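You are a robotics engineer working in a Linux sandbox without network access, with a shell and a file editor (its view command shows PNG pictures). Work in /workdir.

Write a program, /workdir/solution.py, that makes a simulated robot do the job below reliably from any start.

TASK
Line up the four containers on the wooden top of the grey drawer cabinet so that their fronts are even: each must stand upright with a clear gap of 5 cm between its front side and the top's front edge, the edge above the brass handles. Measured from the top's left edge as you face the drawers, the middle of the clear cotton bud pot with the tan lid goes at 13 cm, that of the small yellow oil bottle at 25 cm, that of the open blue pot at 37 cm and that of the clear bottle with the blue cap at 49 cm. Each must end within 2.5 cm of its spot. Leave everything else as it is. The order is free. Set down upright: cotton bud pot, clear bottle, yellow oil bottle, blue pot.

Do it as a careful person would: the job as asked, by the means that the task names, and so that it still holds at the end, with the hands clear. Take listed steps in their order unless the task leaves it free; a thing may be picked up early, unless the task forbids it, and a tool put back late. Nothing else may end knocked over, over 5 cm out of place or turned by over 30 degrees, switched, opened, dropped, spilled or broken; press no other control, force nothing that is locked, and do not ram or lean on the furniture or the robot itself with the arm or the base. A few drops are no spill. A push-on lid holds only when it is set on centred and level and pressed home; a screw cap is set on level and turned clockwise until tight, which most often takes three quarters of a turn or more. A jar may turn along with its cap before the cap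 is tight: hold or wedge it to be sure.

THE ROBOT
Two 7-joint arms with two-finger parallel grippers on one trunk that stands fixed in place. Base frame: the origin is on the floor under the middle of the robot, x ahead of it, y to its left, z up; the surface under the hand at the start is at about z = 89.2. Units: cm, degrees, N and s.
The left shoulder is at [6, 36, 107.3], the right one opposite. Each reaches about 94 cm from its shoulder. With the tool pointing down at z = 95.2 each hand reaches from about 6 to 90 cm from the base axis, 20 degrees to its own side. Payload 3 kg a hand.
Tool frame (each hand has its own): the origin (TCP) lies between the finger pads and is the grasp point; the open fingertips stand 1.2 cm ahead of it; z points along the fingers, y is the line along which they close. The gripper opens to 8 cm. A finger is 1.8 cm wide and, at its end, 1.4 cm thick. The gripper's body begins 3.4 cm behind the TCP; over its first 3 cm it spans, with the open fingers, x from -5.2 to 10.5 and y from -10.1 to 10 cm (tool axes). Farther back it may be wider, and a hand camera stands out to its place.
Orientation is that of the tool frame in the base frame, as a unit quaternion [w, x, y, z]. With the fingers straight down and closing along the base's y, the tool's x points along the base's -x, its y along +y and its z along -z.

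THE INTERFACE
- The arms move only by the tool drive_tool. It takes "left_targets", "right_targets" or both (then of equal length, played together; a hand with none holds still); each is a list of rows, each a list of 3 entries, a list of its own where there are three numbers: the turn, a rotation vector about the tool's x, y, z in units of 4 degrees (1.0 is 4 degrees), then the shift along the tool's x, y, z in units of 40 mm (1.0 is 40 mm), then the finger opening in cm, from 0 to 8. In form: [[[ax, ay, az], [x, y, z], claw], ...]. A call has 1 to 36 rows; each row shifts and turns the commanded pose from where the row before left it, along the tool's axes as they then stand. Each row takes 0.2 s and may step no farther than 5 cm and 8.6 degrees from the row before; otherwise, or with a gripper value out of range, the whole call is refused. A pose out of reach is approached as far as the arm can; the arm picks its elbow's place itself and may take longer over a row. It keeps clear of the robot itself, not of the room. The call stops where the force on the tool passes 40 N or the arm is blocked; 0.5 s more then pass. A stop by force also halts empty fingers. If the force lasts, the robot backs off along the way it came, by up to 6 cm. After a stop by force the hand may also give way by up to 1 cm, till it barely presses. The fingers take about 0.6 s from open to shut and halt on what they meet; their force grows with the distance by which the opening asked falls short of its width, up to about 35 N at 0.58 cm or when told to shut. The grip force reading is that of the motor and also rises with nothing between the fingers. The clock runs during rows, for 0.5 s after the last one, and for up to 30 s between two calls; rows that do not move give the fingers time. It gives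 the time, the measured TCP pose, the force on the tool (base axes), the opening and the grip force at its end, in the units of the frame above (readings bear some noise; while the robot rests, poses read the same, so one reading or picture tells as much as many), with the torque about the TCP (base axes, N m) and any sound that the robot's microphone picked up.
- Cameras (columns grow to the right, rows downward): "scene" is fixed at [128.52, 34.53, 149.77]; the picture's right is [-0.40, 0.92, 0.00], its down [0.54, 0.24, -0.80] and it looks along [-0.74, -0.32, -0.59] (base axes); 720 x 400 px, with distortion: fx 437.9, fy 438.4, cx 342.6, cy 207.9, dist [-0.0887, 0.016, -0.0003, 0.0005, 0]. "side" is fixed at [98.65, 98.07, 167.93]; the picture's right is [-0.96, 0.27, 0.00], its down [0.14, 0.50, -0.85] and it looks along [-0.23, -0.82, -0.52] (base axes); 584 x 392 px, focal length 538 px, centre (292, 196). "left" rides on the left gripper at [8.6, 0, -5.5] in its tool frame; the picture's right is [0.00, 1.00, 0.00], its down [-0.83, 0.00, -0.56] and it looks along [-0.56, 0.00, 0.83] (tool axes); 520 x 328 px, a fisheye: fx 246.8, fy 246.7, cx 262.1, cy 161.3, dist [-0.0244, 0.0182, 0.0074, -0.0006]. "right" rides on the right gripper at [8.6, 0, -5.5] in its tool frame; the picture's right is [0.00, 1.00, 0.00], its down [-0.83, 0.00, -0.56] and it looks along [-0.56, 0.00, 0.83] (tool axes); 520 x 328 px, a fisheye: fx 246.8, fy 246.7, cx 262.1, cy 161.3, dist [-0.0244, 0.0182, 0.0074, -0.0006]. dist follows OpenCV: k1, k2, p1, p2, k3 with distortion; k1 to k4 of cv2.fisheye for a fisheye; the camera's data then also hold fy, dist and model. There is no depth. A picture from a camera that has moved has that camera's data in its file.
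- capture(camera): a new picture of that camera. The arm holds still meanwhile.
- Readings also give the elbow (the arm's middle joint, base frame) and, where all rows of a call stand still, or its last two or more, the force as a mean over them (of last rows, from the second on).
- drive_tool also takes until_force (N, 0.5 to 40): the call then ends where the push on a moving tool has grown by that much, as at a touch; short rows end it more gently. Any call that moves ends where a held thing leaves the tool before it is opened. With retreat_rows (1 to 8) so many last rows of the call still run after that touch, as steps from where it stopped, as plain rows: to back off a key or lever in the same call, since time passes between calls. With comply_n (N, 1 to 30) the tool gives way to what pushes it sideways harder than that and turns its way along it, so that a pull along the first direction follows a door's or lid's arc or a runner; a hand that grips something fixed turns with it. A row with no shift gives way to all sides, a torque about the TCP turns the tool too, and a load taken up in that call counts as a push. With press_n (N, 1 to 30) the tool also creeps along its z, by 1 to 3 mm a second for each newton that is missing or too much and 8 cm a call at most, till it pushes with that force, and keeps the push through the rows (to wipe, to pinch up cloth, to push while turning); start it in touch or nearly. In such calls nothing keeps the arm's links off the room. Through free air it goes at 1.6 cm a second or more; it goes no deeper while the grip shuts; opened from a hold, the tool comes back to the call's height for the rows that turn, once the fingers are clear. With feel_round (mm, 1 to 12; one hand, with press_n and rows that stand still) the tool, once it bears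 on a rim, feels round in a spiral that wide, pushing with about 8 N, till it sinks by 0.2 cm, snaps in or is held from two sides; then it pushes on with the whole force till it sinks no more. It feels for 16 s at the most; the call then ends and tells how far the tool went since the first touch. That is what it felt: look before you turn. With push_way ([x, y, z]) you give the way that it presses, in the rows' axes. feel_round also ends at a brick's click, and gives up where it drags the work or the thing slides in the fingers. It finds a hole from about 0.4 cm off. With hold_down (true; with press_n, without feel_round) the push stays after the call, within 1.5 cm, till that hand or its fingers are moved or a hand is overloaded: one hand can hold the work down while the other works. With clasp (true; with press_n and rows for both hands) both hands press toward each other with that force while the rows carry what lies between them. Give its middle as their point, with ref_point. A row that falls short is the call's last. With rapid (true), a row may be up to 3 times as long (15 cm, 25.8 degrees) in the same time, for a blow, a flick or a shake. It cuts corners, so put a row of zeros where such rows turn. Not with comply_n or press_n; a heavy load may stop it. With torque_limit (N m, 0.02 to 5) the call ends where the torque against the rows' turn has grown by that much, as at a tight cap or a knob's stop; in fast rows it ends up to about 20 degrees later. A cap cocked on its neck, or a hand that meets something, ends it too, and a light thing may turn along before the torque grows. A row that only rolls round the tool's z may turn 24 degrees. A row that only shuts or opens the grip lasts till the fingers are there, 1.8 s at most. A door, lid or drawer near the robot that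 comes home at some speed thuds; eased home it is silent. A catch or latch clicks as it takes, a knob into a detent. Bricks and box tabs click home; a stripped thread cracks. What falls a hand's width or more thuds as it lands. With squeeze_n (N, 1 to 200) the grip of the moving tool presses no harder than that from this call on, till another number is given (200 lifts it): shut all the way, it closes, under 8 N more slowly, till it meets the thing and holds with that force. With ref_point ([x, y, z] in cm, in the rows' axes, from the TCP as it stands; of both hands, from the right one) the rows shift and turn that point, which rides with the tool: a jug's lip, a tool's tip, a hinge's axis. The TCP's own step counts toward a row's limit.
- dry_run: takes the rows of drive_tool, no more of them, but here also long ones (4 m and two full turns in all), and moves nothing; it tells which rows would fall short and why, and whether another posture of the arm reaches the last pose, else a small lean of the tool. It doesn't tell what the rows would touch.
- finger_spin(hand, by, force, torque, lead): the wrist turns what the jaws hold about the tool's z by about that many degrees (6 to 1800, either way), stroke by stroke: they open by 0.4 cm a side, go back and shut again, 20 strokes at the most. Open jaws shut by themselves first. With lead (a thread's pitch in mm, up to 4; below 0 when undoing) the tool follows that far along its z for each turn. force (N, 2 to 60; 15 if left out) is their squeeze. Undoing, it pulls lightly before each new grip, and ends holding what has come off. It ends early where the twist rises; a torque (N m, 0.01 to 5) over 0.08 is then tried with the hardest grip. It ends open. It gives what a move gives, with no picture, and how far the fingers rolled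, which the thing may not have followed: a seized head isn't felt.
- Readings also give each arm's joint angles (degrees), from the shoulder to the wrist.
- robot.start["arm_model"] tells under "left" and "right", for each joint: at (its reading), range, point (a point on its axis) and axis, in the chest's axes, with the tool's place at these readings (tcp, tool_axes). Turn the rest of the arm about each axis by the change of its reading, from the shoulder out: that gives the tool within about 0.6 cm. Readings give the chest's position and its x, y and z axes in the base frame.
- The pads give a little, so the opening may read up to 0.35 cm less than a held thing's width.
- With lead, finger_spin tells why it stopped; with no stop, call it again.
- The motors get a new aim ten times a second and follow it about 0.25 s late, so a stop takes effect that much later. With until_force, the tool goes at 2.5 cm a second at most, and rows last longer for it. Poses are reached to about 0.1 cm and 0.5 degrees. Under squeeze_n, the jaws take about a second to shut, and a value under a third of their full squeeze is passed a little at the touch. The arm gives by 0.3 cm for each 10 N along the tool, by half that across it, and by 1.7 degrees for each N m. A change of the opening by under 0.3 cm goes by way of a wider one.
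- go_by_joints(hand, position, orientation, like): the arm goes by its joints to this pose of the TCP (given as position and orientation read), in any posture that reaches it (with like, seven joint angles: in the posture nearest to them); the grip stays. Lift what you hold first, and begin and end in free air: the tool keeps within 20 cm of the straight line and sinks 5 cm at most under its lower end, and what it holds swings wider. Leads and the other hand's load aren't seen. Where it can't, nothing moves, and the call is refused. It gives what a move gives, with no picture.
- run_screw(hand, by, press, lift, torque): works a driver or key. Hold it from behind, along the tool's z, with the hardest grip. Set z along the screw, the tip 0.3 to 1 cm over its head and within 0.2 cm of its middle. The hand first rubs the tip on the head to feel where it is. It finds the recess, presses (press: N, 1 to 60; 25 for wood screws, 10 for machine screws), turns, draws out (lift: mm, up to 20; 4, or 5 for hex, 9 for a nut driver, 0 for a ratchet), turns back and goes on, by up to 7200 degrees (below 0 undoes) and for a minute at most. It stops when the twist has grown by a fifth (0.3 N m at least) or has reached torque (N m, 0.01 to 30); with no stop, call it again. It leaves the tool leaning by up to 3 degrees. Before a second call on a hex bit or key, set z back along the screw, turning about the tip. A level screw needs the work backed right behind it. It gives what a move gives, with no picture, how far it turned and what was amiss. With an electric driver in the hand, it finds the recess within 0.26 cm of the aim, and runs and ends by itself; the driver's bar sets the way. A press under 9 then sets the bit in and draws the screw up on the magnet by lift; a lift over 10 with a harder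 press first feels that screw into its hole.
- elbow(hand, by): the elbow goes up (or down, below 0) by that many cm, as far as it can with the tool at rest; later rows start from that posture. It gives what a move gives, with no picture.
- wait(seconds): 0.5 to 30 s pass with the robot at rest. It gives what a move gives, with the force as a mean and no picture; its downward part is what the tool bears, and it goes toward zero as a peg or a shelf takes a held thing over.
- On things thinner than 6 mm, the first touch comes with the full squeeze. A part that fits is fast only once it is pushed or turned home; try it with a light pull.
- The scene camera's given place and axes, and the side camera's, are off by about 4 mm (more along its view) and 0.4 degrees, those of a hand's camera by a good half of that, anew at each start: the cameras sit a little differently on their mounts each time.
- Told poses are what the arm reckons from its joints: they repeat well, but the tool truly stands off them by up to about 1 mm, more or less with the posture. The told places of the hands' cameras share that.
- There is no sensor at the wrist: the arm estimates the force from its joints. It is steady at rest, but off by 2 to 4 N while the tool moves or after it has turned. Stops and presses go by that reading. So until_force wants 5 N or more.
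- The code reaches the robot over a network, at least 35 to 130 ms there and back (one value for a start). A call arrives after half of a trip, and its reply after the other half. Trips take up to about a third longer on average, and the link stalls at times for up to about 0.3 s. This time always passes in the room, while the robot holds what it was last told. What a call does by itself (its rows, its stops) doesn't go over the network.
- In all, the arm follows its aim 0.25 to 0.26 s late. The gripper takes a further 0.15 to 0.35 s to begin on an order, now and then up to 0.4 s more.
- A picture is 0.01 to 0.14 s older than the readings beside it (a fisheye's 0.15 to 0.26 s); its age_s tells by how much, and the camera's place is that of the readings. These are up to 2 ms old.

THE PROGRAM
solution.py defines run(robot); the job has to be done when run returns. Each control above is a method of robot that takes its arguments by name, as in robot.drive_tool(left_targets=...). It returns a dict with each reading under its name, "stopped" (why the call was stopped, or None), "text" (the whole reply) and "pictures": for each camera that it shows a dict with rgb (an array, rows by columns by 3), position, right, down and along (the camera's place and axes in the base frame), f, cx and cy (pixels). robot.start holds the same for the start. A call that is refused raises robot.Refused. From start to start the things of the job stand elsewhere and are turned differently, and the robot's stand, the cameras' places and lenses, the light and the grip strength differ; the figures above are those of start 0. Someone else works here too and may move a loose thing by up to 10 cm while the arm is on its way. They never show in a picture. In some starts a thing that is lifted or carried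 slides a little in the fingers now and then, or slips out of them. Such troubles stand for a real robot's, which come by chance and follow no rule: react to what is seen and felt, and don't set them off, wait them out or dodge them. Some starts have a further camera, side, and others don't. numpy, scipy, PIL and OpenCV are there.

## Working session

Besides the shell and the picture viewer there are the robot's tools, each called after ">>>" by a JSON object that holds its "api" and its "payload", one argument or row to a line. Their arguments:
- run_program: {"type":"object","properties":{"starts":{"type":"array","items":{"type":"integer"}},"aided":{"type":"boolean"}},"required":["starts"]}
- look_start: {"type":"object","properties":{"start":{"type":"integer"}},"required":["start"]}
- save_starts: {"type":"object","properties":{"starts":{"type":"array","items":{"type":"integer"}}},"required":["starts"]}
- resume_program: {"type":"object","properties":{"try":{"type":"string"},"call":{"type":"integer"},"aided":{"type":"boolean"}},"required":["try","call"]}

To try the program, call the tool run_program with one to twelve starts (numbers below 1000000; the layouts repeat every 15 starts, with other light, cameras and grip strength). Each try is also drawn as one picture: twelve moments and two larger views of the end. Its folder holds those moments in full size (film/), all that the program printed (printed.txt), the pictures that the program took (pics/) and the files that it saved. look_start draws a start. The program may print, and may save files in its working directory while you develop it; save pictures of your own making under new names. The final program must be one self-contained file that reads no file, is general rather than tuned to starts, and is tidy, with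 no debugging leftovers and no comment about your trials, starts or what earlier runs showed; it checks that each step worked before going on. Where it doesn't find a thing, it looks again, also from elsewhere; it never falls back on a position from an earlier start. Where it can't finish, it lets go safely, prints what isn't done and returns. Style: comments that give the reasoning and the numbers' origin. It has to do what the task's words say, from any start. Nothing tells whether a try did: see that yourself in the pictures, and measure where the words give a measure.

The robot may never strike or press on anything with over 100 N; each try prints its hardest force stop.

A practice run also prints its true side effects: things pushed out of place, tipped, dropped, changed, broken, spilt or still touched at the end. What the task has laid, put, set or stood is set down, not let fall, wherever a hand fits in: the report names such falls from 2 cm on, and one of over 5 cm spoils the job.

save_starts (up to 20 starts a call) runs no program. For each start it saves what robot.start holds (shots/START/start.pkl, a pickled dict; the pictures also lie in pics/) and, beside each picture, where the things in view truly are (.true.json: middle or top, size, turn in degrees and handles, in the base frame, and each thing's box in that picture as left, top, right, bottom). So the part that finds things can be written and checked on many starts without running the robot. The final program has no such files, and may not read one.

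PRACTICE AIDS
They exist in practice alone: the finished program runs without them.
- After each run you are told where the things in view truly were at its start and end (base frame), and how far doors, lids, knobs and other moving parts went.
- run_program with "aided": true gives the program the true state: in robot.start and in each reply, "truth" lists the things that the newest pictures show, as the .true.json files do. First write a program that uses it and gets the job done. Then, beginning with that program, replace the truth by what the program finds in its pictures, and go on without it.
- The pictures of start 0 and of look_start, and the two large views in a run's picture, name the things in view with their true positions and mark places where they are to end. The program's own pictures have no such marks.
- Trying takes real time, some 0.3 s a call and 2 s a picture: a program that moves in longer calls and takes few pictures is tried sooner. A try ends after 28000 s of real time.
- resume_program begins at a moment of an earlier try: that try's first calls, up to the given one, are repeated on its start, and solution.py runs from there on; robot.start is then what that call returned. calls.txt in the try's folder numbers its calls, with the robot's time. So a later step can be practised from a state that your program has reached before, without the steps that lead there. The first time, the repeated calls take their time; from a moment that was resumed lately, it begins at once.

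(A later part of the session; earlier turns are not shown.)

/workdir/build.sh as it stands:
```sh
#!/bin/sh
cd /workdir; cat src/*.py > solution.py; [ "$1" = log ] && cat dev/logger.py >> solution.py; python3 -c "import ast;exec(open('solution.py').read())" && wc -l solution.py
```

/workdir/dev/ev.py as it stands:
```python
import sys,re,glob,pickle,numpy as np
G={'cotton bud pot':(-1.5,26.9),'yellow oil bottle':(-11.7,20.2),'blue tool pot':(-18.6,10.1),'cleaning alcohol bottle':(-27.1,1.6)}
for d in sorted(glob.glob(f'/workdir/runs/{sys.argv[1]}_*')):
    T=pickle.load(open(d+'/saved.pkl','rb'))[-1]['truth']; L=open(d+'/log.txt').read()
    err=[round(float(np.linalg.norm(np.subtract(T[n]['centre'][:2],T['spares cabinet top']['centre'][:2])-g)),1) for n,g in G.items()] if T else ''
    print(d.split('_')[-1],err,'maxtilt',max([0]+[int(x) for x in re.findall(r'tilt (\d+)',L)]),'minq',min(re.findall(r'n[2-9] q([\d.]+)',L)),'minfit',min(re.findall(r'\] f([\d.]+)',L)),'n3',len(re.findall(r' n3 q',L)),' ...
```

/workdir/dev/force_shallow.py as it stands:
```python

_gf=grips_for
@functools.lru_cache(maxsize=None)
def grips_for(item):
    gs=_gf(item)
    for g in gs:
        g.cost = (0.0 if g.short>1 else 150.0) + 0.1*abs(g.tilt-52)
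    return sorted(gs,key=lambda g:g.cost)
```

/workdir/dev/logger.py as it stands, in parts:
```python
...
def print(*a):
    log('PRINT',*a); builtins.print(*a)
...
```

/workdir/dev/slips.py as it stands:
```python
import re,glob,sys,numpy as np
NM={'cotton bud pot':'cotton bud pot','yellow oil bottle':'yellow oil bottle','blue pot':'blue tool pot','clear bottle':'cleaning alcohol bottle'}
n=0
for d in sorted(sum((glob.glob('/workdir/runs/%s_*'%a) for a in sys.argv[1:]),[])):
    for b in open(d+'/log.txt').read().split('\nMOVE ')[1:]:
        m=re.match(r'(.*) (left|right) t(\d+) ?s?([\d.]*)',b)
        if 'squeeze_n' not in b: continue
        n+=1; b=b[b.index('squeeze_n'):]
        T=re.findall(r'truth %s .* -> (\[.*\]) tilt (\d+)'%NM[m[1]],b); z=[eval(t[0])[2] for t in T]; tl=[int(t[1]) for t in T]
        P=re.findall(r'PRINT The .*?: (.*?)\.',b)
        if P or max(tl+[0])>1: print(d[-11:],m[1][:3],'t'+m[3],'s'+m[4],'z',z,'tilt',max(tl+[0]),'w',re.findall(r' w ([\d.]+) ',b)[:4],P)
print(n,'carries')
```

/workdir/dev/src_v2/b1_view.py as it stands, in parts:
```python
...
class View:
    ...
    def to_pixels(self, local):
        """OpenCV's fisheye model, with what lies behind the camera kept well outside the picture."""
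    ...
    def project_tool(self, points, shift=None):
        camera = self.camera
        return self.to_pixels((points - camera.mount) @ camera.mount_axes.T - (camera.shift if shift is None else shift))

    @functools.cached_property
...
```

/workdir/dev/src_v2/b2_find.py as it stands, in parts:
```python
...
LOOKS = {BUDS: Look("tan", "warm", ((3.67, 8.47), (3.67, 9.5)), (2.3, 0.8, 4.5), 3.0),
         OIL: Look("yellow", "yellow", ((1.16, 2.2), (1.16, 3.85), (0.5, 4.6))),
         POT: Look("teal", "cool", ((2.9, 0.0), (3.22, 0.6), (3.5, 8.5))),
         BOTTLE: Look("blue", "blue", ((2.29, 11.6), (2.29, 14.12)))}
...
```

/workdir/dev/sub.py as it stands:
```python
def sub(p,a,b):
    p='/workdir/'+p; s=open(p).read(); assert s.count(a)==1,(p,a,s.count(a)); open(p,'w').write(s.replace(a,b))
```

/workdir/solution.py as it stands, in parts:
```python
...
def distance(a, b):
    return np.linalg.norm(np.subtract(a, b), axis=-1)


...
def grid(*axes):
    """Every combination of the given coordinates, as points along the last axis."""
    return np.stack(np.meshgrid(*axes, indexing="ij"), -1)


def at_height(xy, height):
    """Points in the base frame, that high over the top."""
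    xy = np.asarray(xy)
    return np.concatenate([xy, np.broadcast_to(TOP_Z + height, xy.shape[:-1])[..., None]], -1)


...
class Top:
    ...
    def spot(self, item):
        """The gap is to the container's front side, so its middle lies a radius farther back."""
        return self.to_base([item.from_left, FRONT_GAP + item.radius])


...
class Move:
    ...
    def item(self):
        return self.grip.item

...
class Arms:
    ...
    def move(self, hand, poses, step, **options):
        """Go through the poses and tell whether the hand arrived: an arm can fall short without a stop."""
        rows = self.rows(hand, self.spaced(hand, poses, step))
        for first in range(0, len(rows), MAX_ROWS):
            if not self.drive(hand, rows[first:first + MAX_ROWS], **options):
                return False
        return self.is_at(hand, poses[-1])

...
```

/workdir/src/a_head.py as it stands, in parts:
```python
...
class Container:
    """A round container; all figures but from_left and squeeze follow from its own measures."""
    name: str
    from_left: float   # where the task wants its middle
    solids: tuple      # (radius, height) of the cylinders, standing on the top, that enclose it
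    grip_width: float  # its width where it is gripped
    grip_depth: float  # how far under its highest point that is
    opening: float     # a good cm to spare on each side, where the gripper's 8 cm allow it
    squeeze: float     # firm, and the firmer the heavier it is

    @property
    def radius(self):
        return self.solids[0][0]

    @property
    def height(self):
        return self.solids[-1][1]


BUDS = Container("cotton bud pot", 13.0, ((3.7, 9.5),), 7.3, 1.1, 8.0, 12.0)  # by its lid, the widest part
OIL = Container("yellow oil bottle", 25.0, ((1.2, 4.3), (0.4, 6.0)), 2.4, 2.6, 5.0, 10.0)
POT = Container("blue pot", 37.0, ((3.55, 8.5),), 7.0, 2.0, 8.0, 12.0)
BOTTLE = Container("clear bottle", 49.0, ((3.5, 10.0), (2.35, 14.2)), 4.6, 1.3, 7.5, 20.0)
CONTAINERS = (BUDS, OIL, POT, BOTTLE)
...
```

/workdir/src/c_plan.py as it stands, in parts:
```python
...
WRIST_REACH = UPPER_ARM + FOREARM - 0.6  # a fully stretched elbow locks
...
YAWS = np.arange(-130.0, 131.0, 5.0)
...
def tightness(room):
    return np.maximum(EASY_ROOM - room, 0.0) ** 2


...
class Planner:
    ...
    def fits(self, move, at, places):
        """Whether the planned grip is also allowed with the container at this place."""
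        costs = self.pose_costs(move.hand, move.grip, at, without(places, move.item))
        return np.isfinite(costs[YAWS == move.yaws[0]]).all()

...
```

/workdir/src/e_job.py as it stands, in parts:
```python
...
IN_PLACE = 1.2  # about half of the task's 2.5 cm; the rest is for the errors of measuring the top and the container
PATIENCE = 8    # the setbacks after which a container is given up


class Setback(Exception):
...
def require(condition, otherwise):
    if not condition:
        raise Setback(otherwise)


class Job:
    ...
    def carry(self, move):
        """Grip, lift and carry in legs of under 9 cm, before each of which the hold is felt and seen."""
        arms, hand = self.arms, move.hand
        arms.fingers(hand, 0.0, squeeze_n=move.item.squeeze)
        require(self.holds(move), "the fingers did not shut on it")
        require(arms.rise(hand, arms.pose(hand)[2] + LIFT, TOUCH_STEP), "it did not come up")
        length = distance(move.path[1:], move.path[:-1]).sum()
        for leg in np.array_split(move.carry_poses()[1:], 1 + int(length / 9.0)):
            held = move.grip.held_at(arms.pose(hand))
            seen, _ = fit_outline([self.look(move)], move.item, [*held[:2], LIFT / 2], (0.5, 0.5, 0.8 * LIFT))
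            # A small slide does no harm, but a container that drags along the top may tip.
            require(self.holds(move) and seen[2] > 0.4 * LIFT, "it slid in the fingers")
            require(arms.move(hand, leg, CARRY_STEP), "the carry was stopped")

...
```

View /workdir/dev/m1.png

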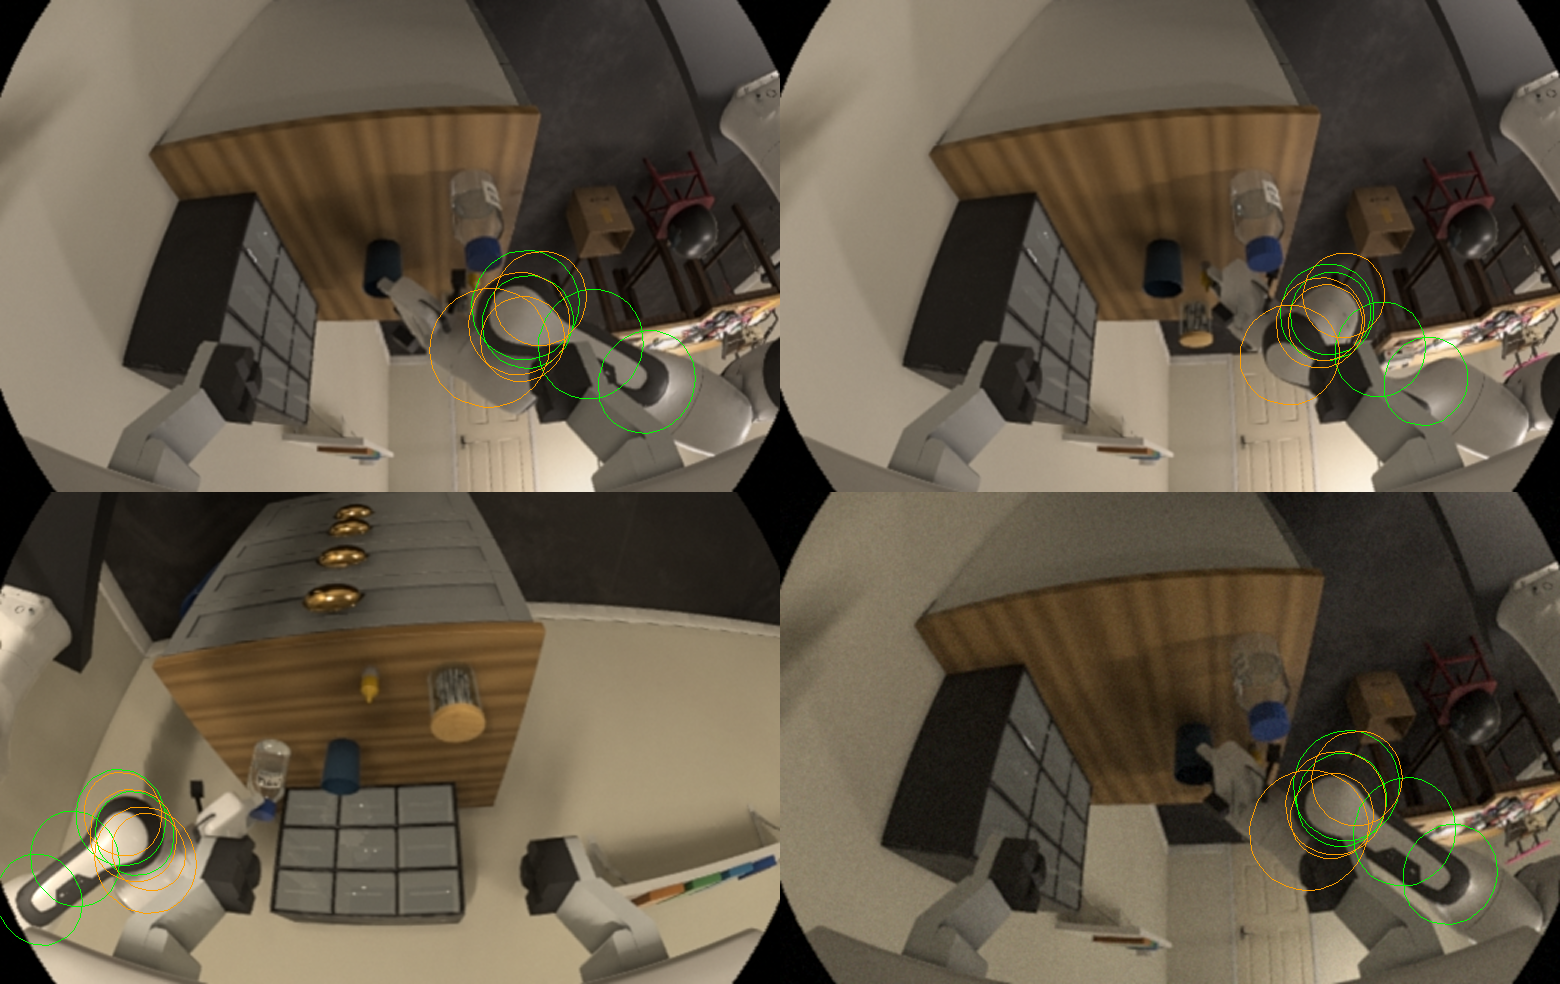

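```bash
cd /workdir/dev && python3 - <<'E'
from sub import sub
sub('src/a_head.py','all figures but from_left and squeeze follow','all figures but from_left follow')
sub('src/a_head.py','    squeeze: float     # firm, and the firmer the heavier it is\n','')
sub('src/a_head.py','7.3, 1.1, 8.0, 12.0)  # by its lid, the widest part','7.3, 1.1, 8.0)  # held by its lid, the widest part')
sub('src/a_head.py','2.4, 2.6, 5.0, 10.0)','2.4, 2.6, 5.0)  # held under its nozzle')
sub('src/a_head.py','7.0, 2.0, 8.0, 12.0)','7.0, 2.0, 8.0)  # held from outside, under its rim')
sub('src/a_head.py','4.6, 1.3, 7.5, 20.0)','4.6, 1.3, 7.5)  # held by its cap')
sub('src/e_job.py','squeeze_n=move.item.squeeze','squeeze_n=SQUEEZE')
sub('src/e_job.py','''PATIENCE = 8    # the setbacks after which a container is given up
''','''PATIENCE = 8    # the setbacks after which a container is given up
SQUEEZE = 12.0  # three times what the clear bottle, the heaviest, would weigh if it were full
''')
E
cat > force_outlook.py <<'E'

_ft=find_top; _n=[0]
def find_top(views):
    r=_ft(views); _n[0]+=1
    return r if _n[0]==3 else None
E
cd /workdir && ./build.sh log && cat dev/force_shallow.py dev/force_outlook.py >> solution.py; python3 dev/slips.py 009 012 013 014 015 | cut -c1-200
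```

```text
1153 solution.py
/009_start0 yel t28 s0.3 z [93.7, 92.2] tilt 0 w ['2.32', '2.32', '0.0', '5.05'] ['the carry was stopped']
/009_start1 cle t0 s0.0 z [97.6, 97.5, 96.1, 96.1, 96.0] tilt 3 w ['4.6', '4.6', '4.58', '4.58'] ['it slid in the fingers']
/009_start1 cle t0 s0.0 z [96.3, 96.0] tilt 0 w ['4.6', '4.58', '4.58', '7.47'] ['it slid in the fingers']
/009_start1 cle t10 s0.1 z [96.4, 96.0] tilt 0 w ['4.58', '4.58', '4.58', '7.47'] ['it slid in the fingers']
009_start21 cle t0 s0.0 z [97.5, 97.4, 97.5, 97.4, 96.1, 96.1, 96.0] tilt 3 w ['4.53', '4.53', '4.53', '4.51'] []
009_start21 blu t0 s0.0 z [94.9, 93.5, 93.5, 93.5] tilt 0 w ['7.04', '7.04', '6.99', '6.98'] ['it slid in the fingers']
009_start21 blu t10 s0.1 z [95.0, 95.0, 93.5, 93.5] tilt 1 w ['7.01', '7.01', '7.01', '6.96'] ['it slid in the fingers']
012_start36 cot t10 s0.1 z [95.0, 94.9, 93.9] tilt 24 w ['7.1', '6.5', '6.5', '8.0'] ['it slid in the fingers']
012_start38 cot t10 s0.1 z [95.4, 95.4, 94.2, 93.9] tilt 4 w ['7.11', '7.11', '7.09', '7.09'] []
012_start38 cle t0 s0.0 z [96.3, 96.0] tilt 0 w ['4.65', '4.6', '4.6', '7.5'] ['it slid in the fingers']
/014_start0 cle t0 s0.0 z [97.5, 97.5, 96.1, 96.1, 96.1, 96.0] tilt 3 w ['4.67', '4.67', '4.61', '4.61'] ['it slid in the fingers']
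/014_start1 yel t20 s0.2 z [92.2, 92.3, 92.2] tilt 0 w ['2.38', '2.33', '2.35', '5.05'] ['it slid in the fingers']
/014_start1 cle t0 s0.0 z [96.1, 96.1, 96.0] tilt 2 w ['4.6', '4.6', '4.6', '7.5'] ['it slid in the fingers']
014_start38 yel t10 s0.1 z [93.6, 93.7, 92.2, 92.2, 92.2] tilt 1 w ['2.37', '2.37', '2.31', '2.31'] ['it slid in the fingers']
015_start35 blu t0 s0.0 z [94.9, 95.0, 95.0, 93.5] tilt 1 w ['7.02', '7.02', '7.02', '6.98'] ['it slid in the fingers']
015_start35 blu t0 s0.0 z [93.5, 93.5] tilt 0 w ['7.06', '7.16', '7.16', '7.99'] ['it slid in the fingers']
015_start36 yel t10 s0.1 z [93.7, 92.2, 92.2, 92.2] tilt 1 w ['2.37', '2.37', '2.3', '2.3'] ['it slid in the fingers']
147 carries
```

>>> {"api": "run_program", "payload": {
  "starts": [45,26,10],
  "aided": true
}}

```text
start 45: the program ran to its end; ended at 184 s after 111 calls; force stops 0; side effects: none; picture: runs/017_start45/film.png
truly, at the start (base frame, cm): cotton bud pot middle [93.8, 15.2, 93.9], turned 41.0 degrees; spares cabinet top middle [85.4, -7.6, 88.1], turned -45.0 degrees; cleaning alcohol bottle middle [67.4, -2.0, 96.0], turned 176.0 degrees; yellow oil bottle middle [77.4, 2.7, 92.2], turned 101.0 degrees; blue tool pot middle [80.0, -5.3, 93.5], turned -157.0 degrees; cap middle [67.4, -2.0, 102.1], turned 176.0 degrees; top right parts cabinet drawer middle [90.8, -31.2, 112.5], slid to 0.0 (shut 0.0, open 12.5); middle right parts cabinet drawer middle [90.8, -31.2, 102.7], slid to 0.0 (shut 0.0, open 12.5); bottom right parts cabinet drawer middle [90.8, -31.2, 93.0], slid to 0.0 (shut 0.0, open 12.5); top middle parts cabinet drawer middle [99.9, -22.1, 112.5], slid to 0.0 (shut 0.0, open 12.5); middle middle parts cabinet drawer middle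 [99.9, -22.1, 102.7], slid to 0.0 (shut 0.0, open 12.5)
truly, at the end (base frame, cm): cotton bud pot middle [84.0, 19.3, 93.9], turned 46.0 degrees; spares cabinet top middle [85.4, -7.6, 88.1], turned -45.0 degrees; cleaning alcohol bottle middle [58.2, -6.0, 96.0], turned 175.0 degrees; yellow oil bottle middle [73.7, 12.4, 92.2], turned 122.0 degrees; blue tool pot middle [66.7, 2.4, 93.5], turned 173.0 degrees; cap middle [58.2, -6.0, 102.1], turned 175.0 degrees
truly, parts that move: top right parts cabinet drawer slides from 0 (shut) to 125 (open) mm: 0 at the start, 0 to 0 on the way, 0 at the end; middle right parts cabinet drawer slides from 0 (shut) to 125 (open) mm: 0 at the start, 0 to 0 on the way, 0 at the end; bottom right parts cabinet drawer slides from 0 (shut) to 125 (open) mm: 0 at the start, 0 to 0 on the way, 0 at the end; top middle parts cabinet drawer slides from 0 (shut) to 125 (open) mm: 0 at the start, 0 to 0 on the way, 0 at the end; middle middle parts cabinet drawer slides from 0 (shut) to 125 (open) mm: 0 at the start, 0 to 0 on the way, 0 at the end; top spares cabinet drawer slides from 0 (shut) to 475 (open) mm: 0 at the start, 0 to 0 on the way, 0 at the end; bottom middle parts cabinet drawer slides from 0 (shut) to 125 (open) mm: 0 at the start, 0 to 0 on the way, 0 at the end; second spares cabinet drawer slides from 0 (shut) to 475 (open) mm: 0 at the start, 0 to 0 on the way, 0 at the end
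All four containers stand on their spots.

start 26: the program ran to its end; ended at 227 s after 139 calls; force stops 0; side effects: none; picture: runs/017_start26/film.png
truly, at the start (base frame, cm): cotton bud pot middle [92.3, 15.5, 93.9], turned -156.0 degrees; spares cabinet top middle [78.3, -7.6, 88.1], turned -45.0 degrees; cleaning alcohol bottle middle [59.9, -3.5, 96.0], turned -2.0 degrees; yellow oil bottle middle [82.0, 4.7, 92.2], turned -6.0 degrees; blue tool pot middle [74.5, -10.1, 93.5], turned 13.0 degrees; cap middle [59.9, -3.5, 102.1], turned -2.0 degrees; top right parts cabinet drawer middle [83.7, -31.3, 112.5], slid to 0.0 (shut 0.0, open 12.5); middle right parts cabinet drawer middle [83.7, -31.3, 102.7], slid to 0.0 (shut 0.0, open 12.5); bottom right parts cabinet drawer middle [83.7, -31.3, 93.0], slid to 0.0 (shut 0.0, open 12.5); top middle parts cabinet drawer middle [92.8, -22.1, 112.5], slid to 0.0 (shut 0.0, open 12.5); middle middle parts cabinet drawer middle [92.8, -22.1, 102.7], slid to 0.0 (shut 0.0, open 12.5); bottom middle parts cabinet drawer middle [92.8, -22.1, 93.0], slid to 0.0 (shut 0.0, open 12.5); top spares cabinet drawer middle [72.5, -1.8, 77.9], slid to 0.0 (shut 0.0, open 47.5)
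truly, at the end (base frame, cm): cotton bud pot middle [76.9, 19.4, 93.9], turned -156.0 degrees; spares cabinet top middle [78.3, -7.6, 88.1], turned -45.0 degrees; cleaning alcohol bottle middle [50.9, -5.3, 96.0], turned -2.0 degrees; yellow oil bottle middle [66.8, 12.4, 92.2], turned -42.0 degrees; blue tool pot middle [59.8, 2.4, 93.5], turned 17.0 degrees; cap middle [50.9, -5.3, 102.1], turned -2.0 degrees; top right parts cabinet drawer middle [83.7, -31.3, 112.5], slid to 0.0 (shut 0.0, open 12.5)
truly, parts that move: top right parts cabinet drawer slides from 0 (shut) to 125 (open) mm: 0 at the start, 0 to 0 on the way, 0 at the end; middle right parts cabinet drawer slides from 0 (shut) to 125 (open) mm: 0 at the start, 0 to 0 on the way, 0 at the end; bottom right parts cabinet drawer slides from 0 (shut) to 125 (open) mm: 0 at the start, 0 to 0 on the way, 0 at the end; top middle parts cabinet drawer slides from 0 (shut) to 125 (open) mm: 0 at the start, 0 to 0 on the way, 0 at the end; middle middle parts cabinet drawer slides from 0 (shut) to 125 (open) mm: 0 at the start, 0 to 0 on the way, 0 at the end; bottom middle parts cabinet drawer slides from 0 (shut) to 125 (open) mm: 0 at the start, 0 to 0 on the way, 0 at the end; top spares cabinet drawer slides from 0 (shut) to 475 (open) mm: 0 at the start, 0 to 0 on the way, 0 at the end; second spares cabinet drawer slides from 0 (shut) to 475 (open) mm: 0 at the start, 0 to 0 on the way, 0 at the end
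The yellow oil bottle: it slid in the fingers. Looking again.
All four containers stand on their spots.

start 10: the program ran to its end; ended at 313 s after 183 calls; force stops 0; side effects: none; picture: runs/017_start10/film.png
truly, at the start (base frame, cm): cotton bud pot middle [85.3, 13.3, 93.9], turned 37.0 degrees; spares cabinet top middle [78.4, -7.6, 88.1], turned -45.0 degrees; cleaning alcohol bottle middle [60.7, -14.0, 96.0], turned -60.0 degrees; yellow oil bottle middle [85.3, 0.8, 92.2], turned -46.0 degrees; blue tool pot middle [77.4, -12.4, 93.5], turned -104.0 degrees; cap middle [60.7, -14.0, 102.1], turned -60.0 degrees; top right parts cabinet drawer middle [83.7, -31.2, 112.5], slid to 0.0 (shut 0.0, open 12.5); middle right parts cabinet drawer middle [83.7, -31.2, 102.7], slid to 0.0 (shut 0.0, open 12.5); top middle parts cabinet drawer middle [92.9, -22.1, 112.5], slid to 0.0 (shut 0.0, open 12.5); bottom right parts cabinet drawer middle [83.7, -31.2, 93.0], slid to 0.0 (shut 0.0, open 12.5); middle middle parts cabinet drawer middle [92.9, -22.1, 102.7], slid to 0.0 (shut 0.0, open 12.5)
truly, at the end (base frame, cm): cotton bud pot middle [77.0, 19.2, 93.9], turned 36.0 degrees; spares cabinet top middle [78.4, -7.6, 88.1], turned -45.0 degrees; cleaning alcohol bottle middle [50.4, -6.5, 96.0], turned -55.0 degrees; yellow oil bottle middle [66.8, 12.5, 92.2], turned -10.0 degrees; blue tool pot middle [59.8, 2.3, 93.5], turned -49.0 degrees; cap middle [50.4, -6.5, 102.1], turned -55.0 degrees; top right parts cabinet drawer middle [83.7, -31.2, 112.5], slid to 0.0 (shut 0.0, open 12.5)
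truly, parts that move: top right parts cabinet drawer slides from 0 (shut) to 125 (open) mm: 0 at the start, 0 to 0 on the way, 0 at the end; middle right parts cabinet drawer slides from 0 (shut) to 125 (open) mm: 0 at the start, 0 to 0 on the way, 0 at the end; top middle parts cabinet drawer slides from 0 (shut) to 125 (open) mm: 0 at the start, 0 to 0 on the way, 0 at the end; bottom right parts cabinet drawer slides from 0 (shut) to 125 (open) mm: 0 at the start, 0 to 0 on the way, 0 at the end; middle middle parts cabinet drawer slides from 0 (shut) to 125 (open) mm: 0 at the start, 0 to 0 on the way, 0 at the end; top spares cabinet drawer slides from 0 (shut) to 475 (open) mm: 0 at the start, 0 to 0 on the way, 0 at the end; top left parts cabinet drawer slides from 0 (shut) to 125 (open) mm: 0 at the start, 0 to 0 on the way, 0 at the end; middle left parts cabinet drawer slides from 0 (shut) to 125 (open) mm: 0 at the start, 0 to 0 on the way, 0 at the end
The yellow oil bottle: it slid in the fingers. Looking again.
The blue pot: the carry was stopped. Looking again.
The blue pot: it slid in the fingers. Looking again.
All four containers stand on their spots.
```

```bash
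cd /workdir && python3 dev/ev.py 017; python3 dev/slips.py 017 | cut -c1-220; grep -h TOP runs/017_*/log.txt | sed -E 's/np.float64|array//g; s/([0-9]\.[0-9]{2})[0-9]+/\1/g' | cut -c1-150; grep -h -E "stopped|leant|REFUSED" runs/017_*/log.txt | cut -c1-260
```

```text
start10 [0.1, 0.1, 0.2, 1.0] maxtilt 1 minq 0.00 minfit 0.27 n3 0 cotL48 yelL28 yelL35 bluL42 bluL42 bluL42 cleR42
start26 [0.1, 0.3, 0.1, 0.8] maxtilt 1 minq 0.00 minfit 0.33 n3 0 cleL42 bluL42 yelL20 yelL42 cotL42
start45 [0.1, 0.2, 0.1, 0.1] maxtilt 1 minq 0.00 minfit 0.32 n3 0 cleL48 yelL42 cotL48 bluL42
017_start10 yel t28 s0.3 z [93.7, 92.2, 92.2, 92.2] tilt 1 w ['2.34', '2.34', '2.32', '2.32'] ['it slid in the fingers']
017_start10 blu t42 s1.9 z [94.9, 93.5, 93.5] tilt 0 w ['6.68', '6.68', '5.04', '2.64'] ['the carry was stopped']
017_start10 blu t42 s1.9 z [95.0, 94.9, 94.9, 94.9, 94.9, 93.5] tilt 0 w ['6.68', '6.68', '6.68', '6.68'] ['it slid in the fingers']
017_start26 yel t20 s0.2 z [93.8, 92.2, 92.3, 92.2] tilt 1 w ['2.34', '2.34', '2.28', '2.28'] ['it slid in the fingers']
16 carries
TOP Top(corner=([79.56, 34.71]), yaw=(-44.73), width=(61.45), free_depth=(41.36)) shifts [([-0.14, -0.07, -0.29]), ([0.31, 0.1 , 0.13])]
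TOP Top(corner=([79.40, 34.66]), yaw=(-44.54), width=(61.29), free_depth=(41.19)) shifts [([-0.14, -0.07, -0.29]), ([0.31, 0.1 , 0.13])]
TOP Top(corner=([79.70, 34.79]), yaw=(-44.68), width=(61.79), free_depth=(41.22)) shifts [([-0.14, -0.08, -0.29]), ([0.31, 0.09, 0.13])]
TOP Top(corner=([79.99, 34.66]), yaw=(-45.20), width=(61.64), free_depth=(40.99)) shifts [([ 0.28, -0.18,  0.28]), ([0.13, 0.13, 0.09])]
TOP Top(corner=([79.76, 34.68]), yaw=(-44.90), width=(61.56), free_depth=(40.99)) shifts [([ 0.28, -0.18,  0.28]), ([0.13, 0.13, 0.09])]
TOP Top(corner=([79.99, 34.81]), yaw=(-45.14), width=(61.85), free_depth=(41.04)) shifts [([ 0.29, -0.19,  0.28]), ([0.13, 0.13, 0.09])]
TOP Top(corner=([86.61, 34.57]), yaw=(-44.88), width=(61.58), free_depth=(41.26)) shifts [([ 0.02, -0.03,  0.05]), ([-0.03,  0.1 ,  0.53])]
TOP Top(corner=([86.54, 34.50]), yaw=(-44.76), width=(61.47), free_depth=(41.21)) shifts [([ 0.02, -0.03,  0.05]), ([-0.03,  0.11,  0.53])]
TOP Top(corner=([86.60 , 34.78]), yaw=(-44.87), width=(61.66), free_depth=(41.20)) shifts [([ 0.02, -0.03,  0.05]), ([-0.03,  0.11,  0.53])]
  t113.2 left 5 {'until_force': 7.0} [73.32, 0.95, 93.96] w 2.32 9.8 F [-0.5, 1.3, -0.9] q [38, 36, -11, 98, 18, 19, -15] stopped in row 4 (left hand): the force on the tool changed by as much as was asked; the commanded pose now lies on the row's line, as far
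  t191.3 left 9  [79.02, -5.38, 97.19] w 5.04 0.1 F [-1.1, 1.5, 1.3] q [36, 46, -7, 79, 43, 19, -48] stopped in row 9 (left hand): the held thing left the tool; the commanded pose is now the measured one {'stopped in row 9 (left hand)': 'the held thing left th
PRINT The blue pot: the carry was stopped. Looking again.
  t233.8 left 6 {'until_force': 7.0} [68.93, 1.36, 97.16] w 6.44 8.8 F [-1.7, 0.9, -2.5] q [27, 27, 7, 114, 34, -3, -37] stopped in row 3 (left hand): the force on the tool changed by as much as was asked; the commanded pose now lies on the row's line, as far 
  t140.2 left 5 {'until_force': 7.0} [76.54, 15.46, 93.91] w 2.28 11.9 F [-1.0, 0.9, 0.5] q [8, 33, 9, 99, -10, 29, 8] stopped in row 4 (left hand): the force on the tool changed by as much as was asked; the commanded pose now lies on the row's line, as far al
  t175.1 left 5 {'until_force': 7.0} [66.45, 4.4, 96.52] w 6.86 11.7 F [0.6, 0.1, 0.9] q [6, 25, 18, 108, 50, 40, -102] stopped in row 5 (left hand): the force on the tool changed by as much as was asked; the commanded pose now lies on the row's line, as far a
```

```bash
cd /workdir && ./build.sh && awk 'length>120{print FILENAME":"FNR": "length": "$0}' solution.py; python3 -m pyflakes solution.py 2>&1 | head; grep -n -i -E "trial|\btry\b|truth|aided|open\(|start [0-9]|earlier|debug" solution.py; python3 - <<'E'
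import ast,re
s=open('/workdir/solution.py').read(); t=ast.parse(s)
names=[n.name for n in ast.walk(t) if isinstance(n,(ast.FunctionDef,ast.ClassDef))]+[x.id for n in t.body if isinstance(n,ast.Assign) for x in ast.walk(n.targets[0]) if isinstance(x,ast.Name)]
print([n for n in names if len(re.findall(r'\b'+n+r'\b',s))<2])
E
```

```text
1102 solution.py
solution.py:209: 121:         return self.to_pixels((points - camera.mount) @ camera.mount_axes.T - (camera.shift if shift is None else shift))
solution.py:282: 121:     face = grid(top.width / 2 + np.array([-3.0, 0.0, 3.0, -18.0, -14.0, 14.0, 18.0]), [0.0], np.arange(-50.0, -5.0, 0.5))
solution.py:390: 122:     points = np.concatenate([at_height(at[:2] + radius * circle, at[2] + height) for radius, height in LOOKS[item].rings])
solution.py:466: 121: TILTS = (0.0, 10.0, 20.0, 28.0, 35.0, 42.0, 48.0, 55.0, 62.0)  # leaning takes the reach from 80 to 93 cm, and no farther
solution.py:596: 121:     """For costs by path, place and yaw: each path's least total and its yaws, turning by one of YAWS a place at most."""
solution.py:621: 122:         """The cost of past setbacks. One with a grip and two with a hand may be chance; after more, others get a turn."""
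solution.py:652: 122:         cost = tightness(room) + 0.2 * tightness(WRIST_REACH - stretch) + 0.5 * (twist / 90.0) ** 2 + 10.0 * sideways ** 2
solution.py:661: 121:         """The straight way and the bows round it that keep the container over the top and off the others, with costs."""
solution.py:664: 121:         bows = [(0.5, 0.0)] + [(at, side * by) for at in (0.0, 0.5, 1.0) for by in (8.0, 16.0, 26.0) for side in (-1, 1)]
solution.py:704: 122:         space = np.min([np.full(len(free), 16.0), *(distance(free, at) for at in [*others.values(), *keep_free])], axis=0)
solution.py:733: 121:             now = {item: self.top.spot(item) if item in todo and item not in left else at for item, at in places.items()}
solution.py:876: 123: LOOKOUTS = (("left", 20.0, 2.0, -5.0), ("right", 52.0, 20.0, 75.0), ("left", 2.0, 8.0, -40.0), ("right", 40.0, 14.0, 35.0))
solution.py:1015: 121:         require(off < 0.3 or (off < 1.0 and self.planner.fits(move, at, self.places)), "it stands off the planned place")
python3.13: No module named pyflakes
931:        self.corrections.pop(item, None)  # this look supersedes an earlier one
1075:            try:
1098:    try:
[]
```

```bash
cd /workdir/dev && python3 - <<'E'
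from sub import sub
sub('src/b1_view.py','''        camera = self.camera
        return self.to_pixels((points - camera.mount) @ camera.mount_axes.T - (camera.shift if shift is None else shift))
''','''        local = (points - self.camera.mount) @ self.camera.mount_axes.T
        return self.to_pixels(local - (self.camera.shift if shift is None else shift))
''')
sub('src/b2_find.py','''    face = grid(top.width / 2 + np.array([-3.0, 0.0, 3.0, -18.0, -14.0, 14.0, 18.0]), [0.0], np.arange(-50.0, -5.0, 0.5))
''','''    strips = top.width / 2 + np.array([-3.0, 0.0, 3.0, -18.0, -14.0, 14.0, 18.0])  # three on the handles, four beside
    face = grid(strips, [0.0], np.arange(-50.0, -5.0, 0.5))
''')
sub('src/b2_find.py','''    points = np.concatenate([at_height(at[:2] + radius * circle, at[2] + height) for radius, height in LOOKS[item].rings])
''','''    points = np.vstack([at_height(at[:2] + radius * circle, at[2] + height) for radius, height in LOOKS[item].rings])
''')
sub('src/c_plan.py','# leaning takes the reach from 80 to 93 cm, and no farther','# leaning takes the reach from 80 to 93 cm at most')
sub('src/c_plan.py','''"""For costs by path, place and yaw: each path's least total and its yaws, turning by one of YAWS a place at most."""''','''"""For costs by path, place and yaw: each path's least total and its yaws, which change by one step at most."""''')
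sub('src/c_plan.py','''One with a grip and two with a hand may be chance; after more, others get a turn."""''','''One with a grip and two with a hand may be chance; then others get a turn."""''')
sub('src/c_plan.py','''        cost = tightness(room) + 0.2 * tightness(WRIST_REACH - stretch) + 0.5 * (twist / 90.0) ** 2 + 10.0 * sideways ** 2
        return np.where(allowed, cost, np.inf)
''','''        strain = 0.2 * tightness(WRIST_REACH - stretch) + 0.5 * (twist / 90.0) ** 2 + 10.0 * sideways ** 2
        return np.where(allowed, tightness(room) + strain, np.inf)
''')
sub('src/c_plan.py','''"""The straight way and the bows round it that keep the container over the top and off the others, with costs."""''','''"""The straight and bowed ways that keep the container over the top and off the others, with their costs."""''')
sub('src/c_plan.py','''[(at, side * by) for at in (0.0, 0.5, 1.0) for by in (8.0, 16.0, 26.0) for side in (-1, 1)]''','''[(at, by) for at in (0.0, 0.5, 1.0) for by in (-8.0, 8.0, -16.0, 16.0, -26.0, 26.0)]''')
sub('src/c_plan.py','''        bows = [(0.5''','''        # A bow stands out half as far as its handle: by a half, one or two containers' widths, early, midway or late.
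        bows = [(0.5''')
sub('src/c_plan.py','''        space = np.min([np.full(len(free), 16.0), *(distance(free, at) for at in [*others.values(), *keep_free])], axis=0)
''','''        space = np.full(len(free), 16.0)  # enough for half of the hand and half of a neighbour
        for at in [*others.values(), *keep_free]:
            space = np.minimum(space, distance(free, at))
''')
sub('src/c_plan.py','''            now = {item: self.top.spot(item) if item in todo and item not in left else at for item, at in places.items()}
''','''            now = {**places, **{item: self.top.spot(item) for item in todo if item not in left}}
''')
sub('src/e_job.py','''75.0), ("left", 2.0''','''75.0),
            ("left", 2.0''')
sub('src/e_job.py','''        require(off < 0.3 or (off < 1.0 and self.planner.fits(move, at, self.places)), "it stands off the planned place")
''','''        plan_holds = off < 0.3 or (off < 1.0 and self.planner.fits(move, at, self.places))
        require(plan_holds, "it stands off the planned place")
''')
E
cd /workdir && ./build.sh && awk 'length>120{print FILENAME":"FNR": "length": "$0}' solution.py; tail -12 solution.py; md5sum solution.py; cp -r src dev/src_v3
```

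```text
1108 solution.py
                print(f"Not done: the {item.name} was not seen standing on the top.")
        if not self.undone():
            print("All four containers stand on their spots.")


def run(robot):
    job = Job(robot)
    try:
        job.line_up()
    except (Setback, robot.Refused) as reason:
        print(f"Stopped: {reason}.")
    job.report()
93c63d374e5e82aff9297ef8eddaa7f2  solution.py
```

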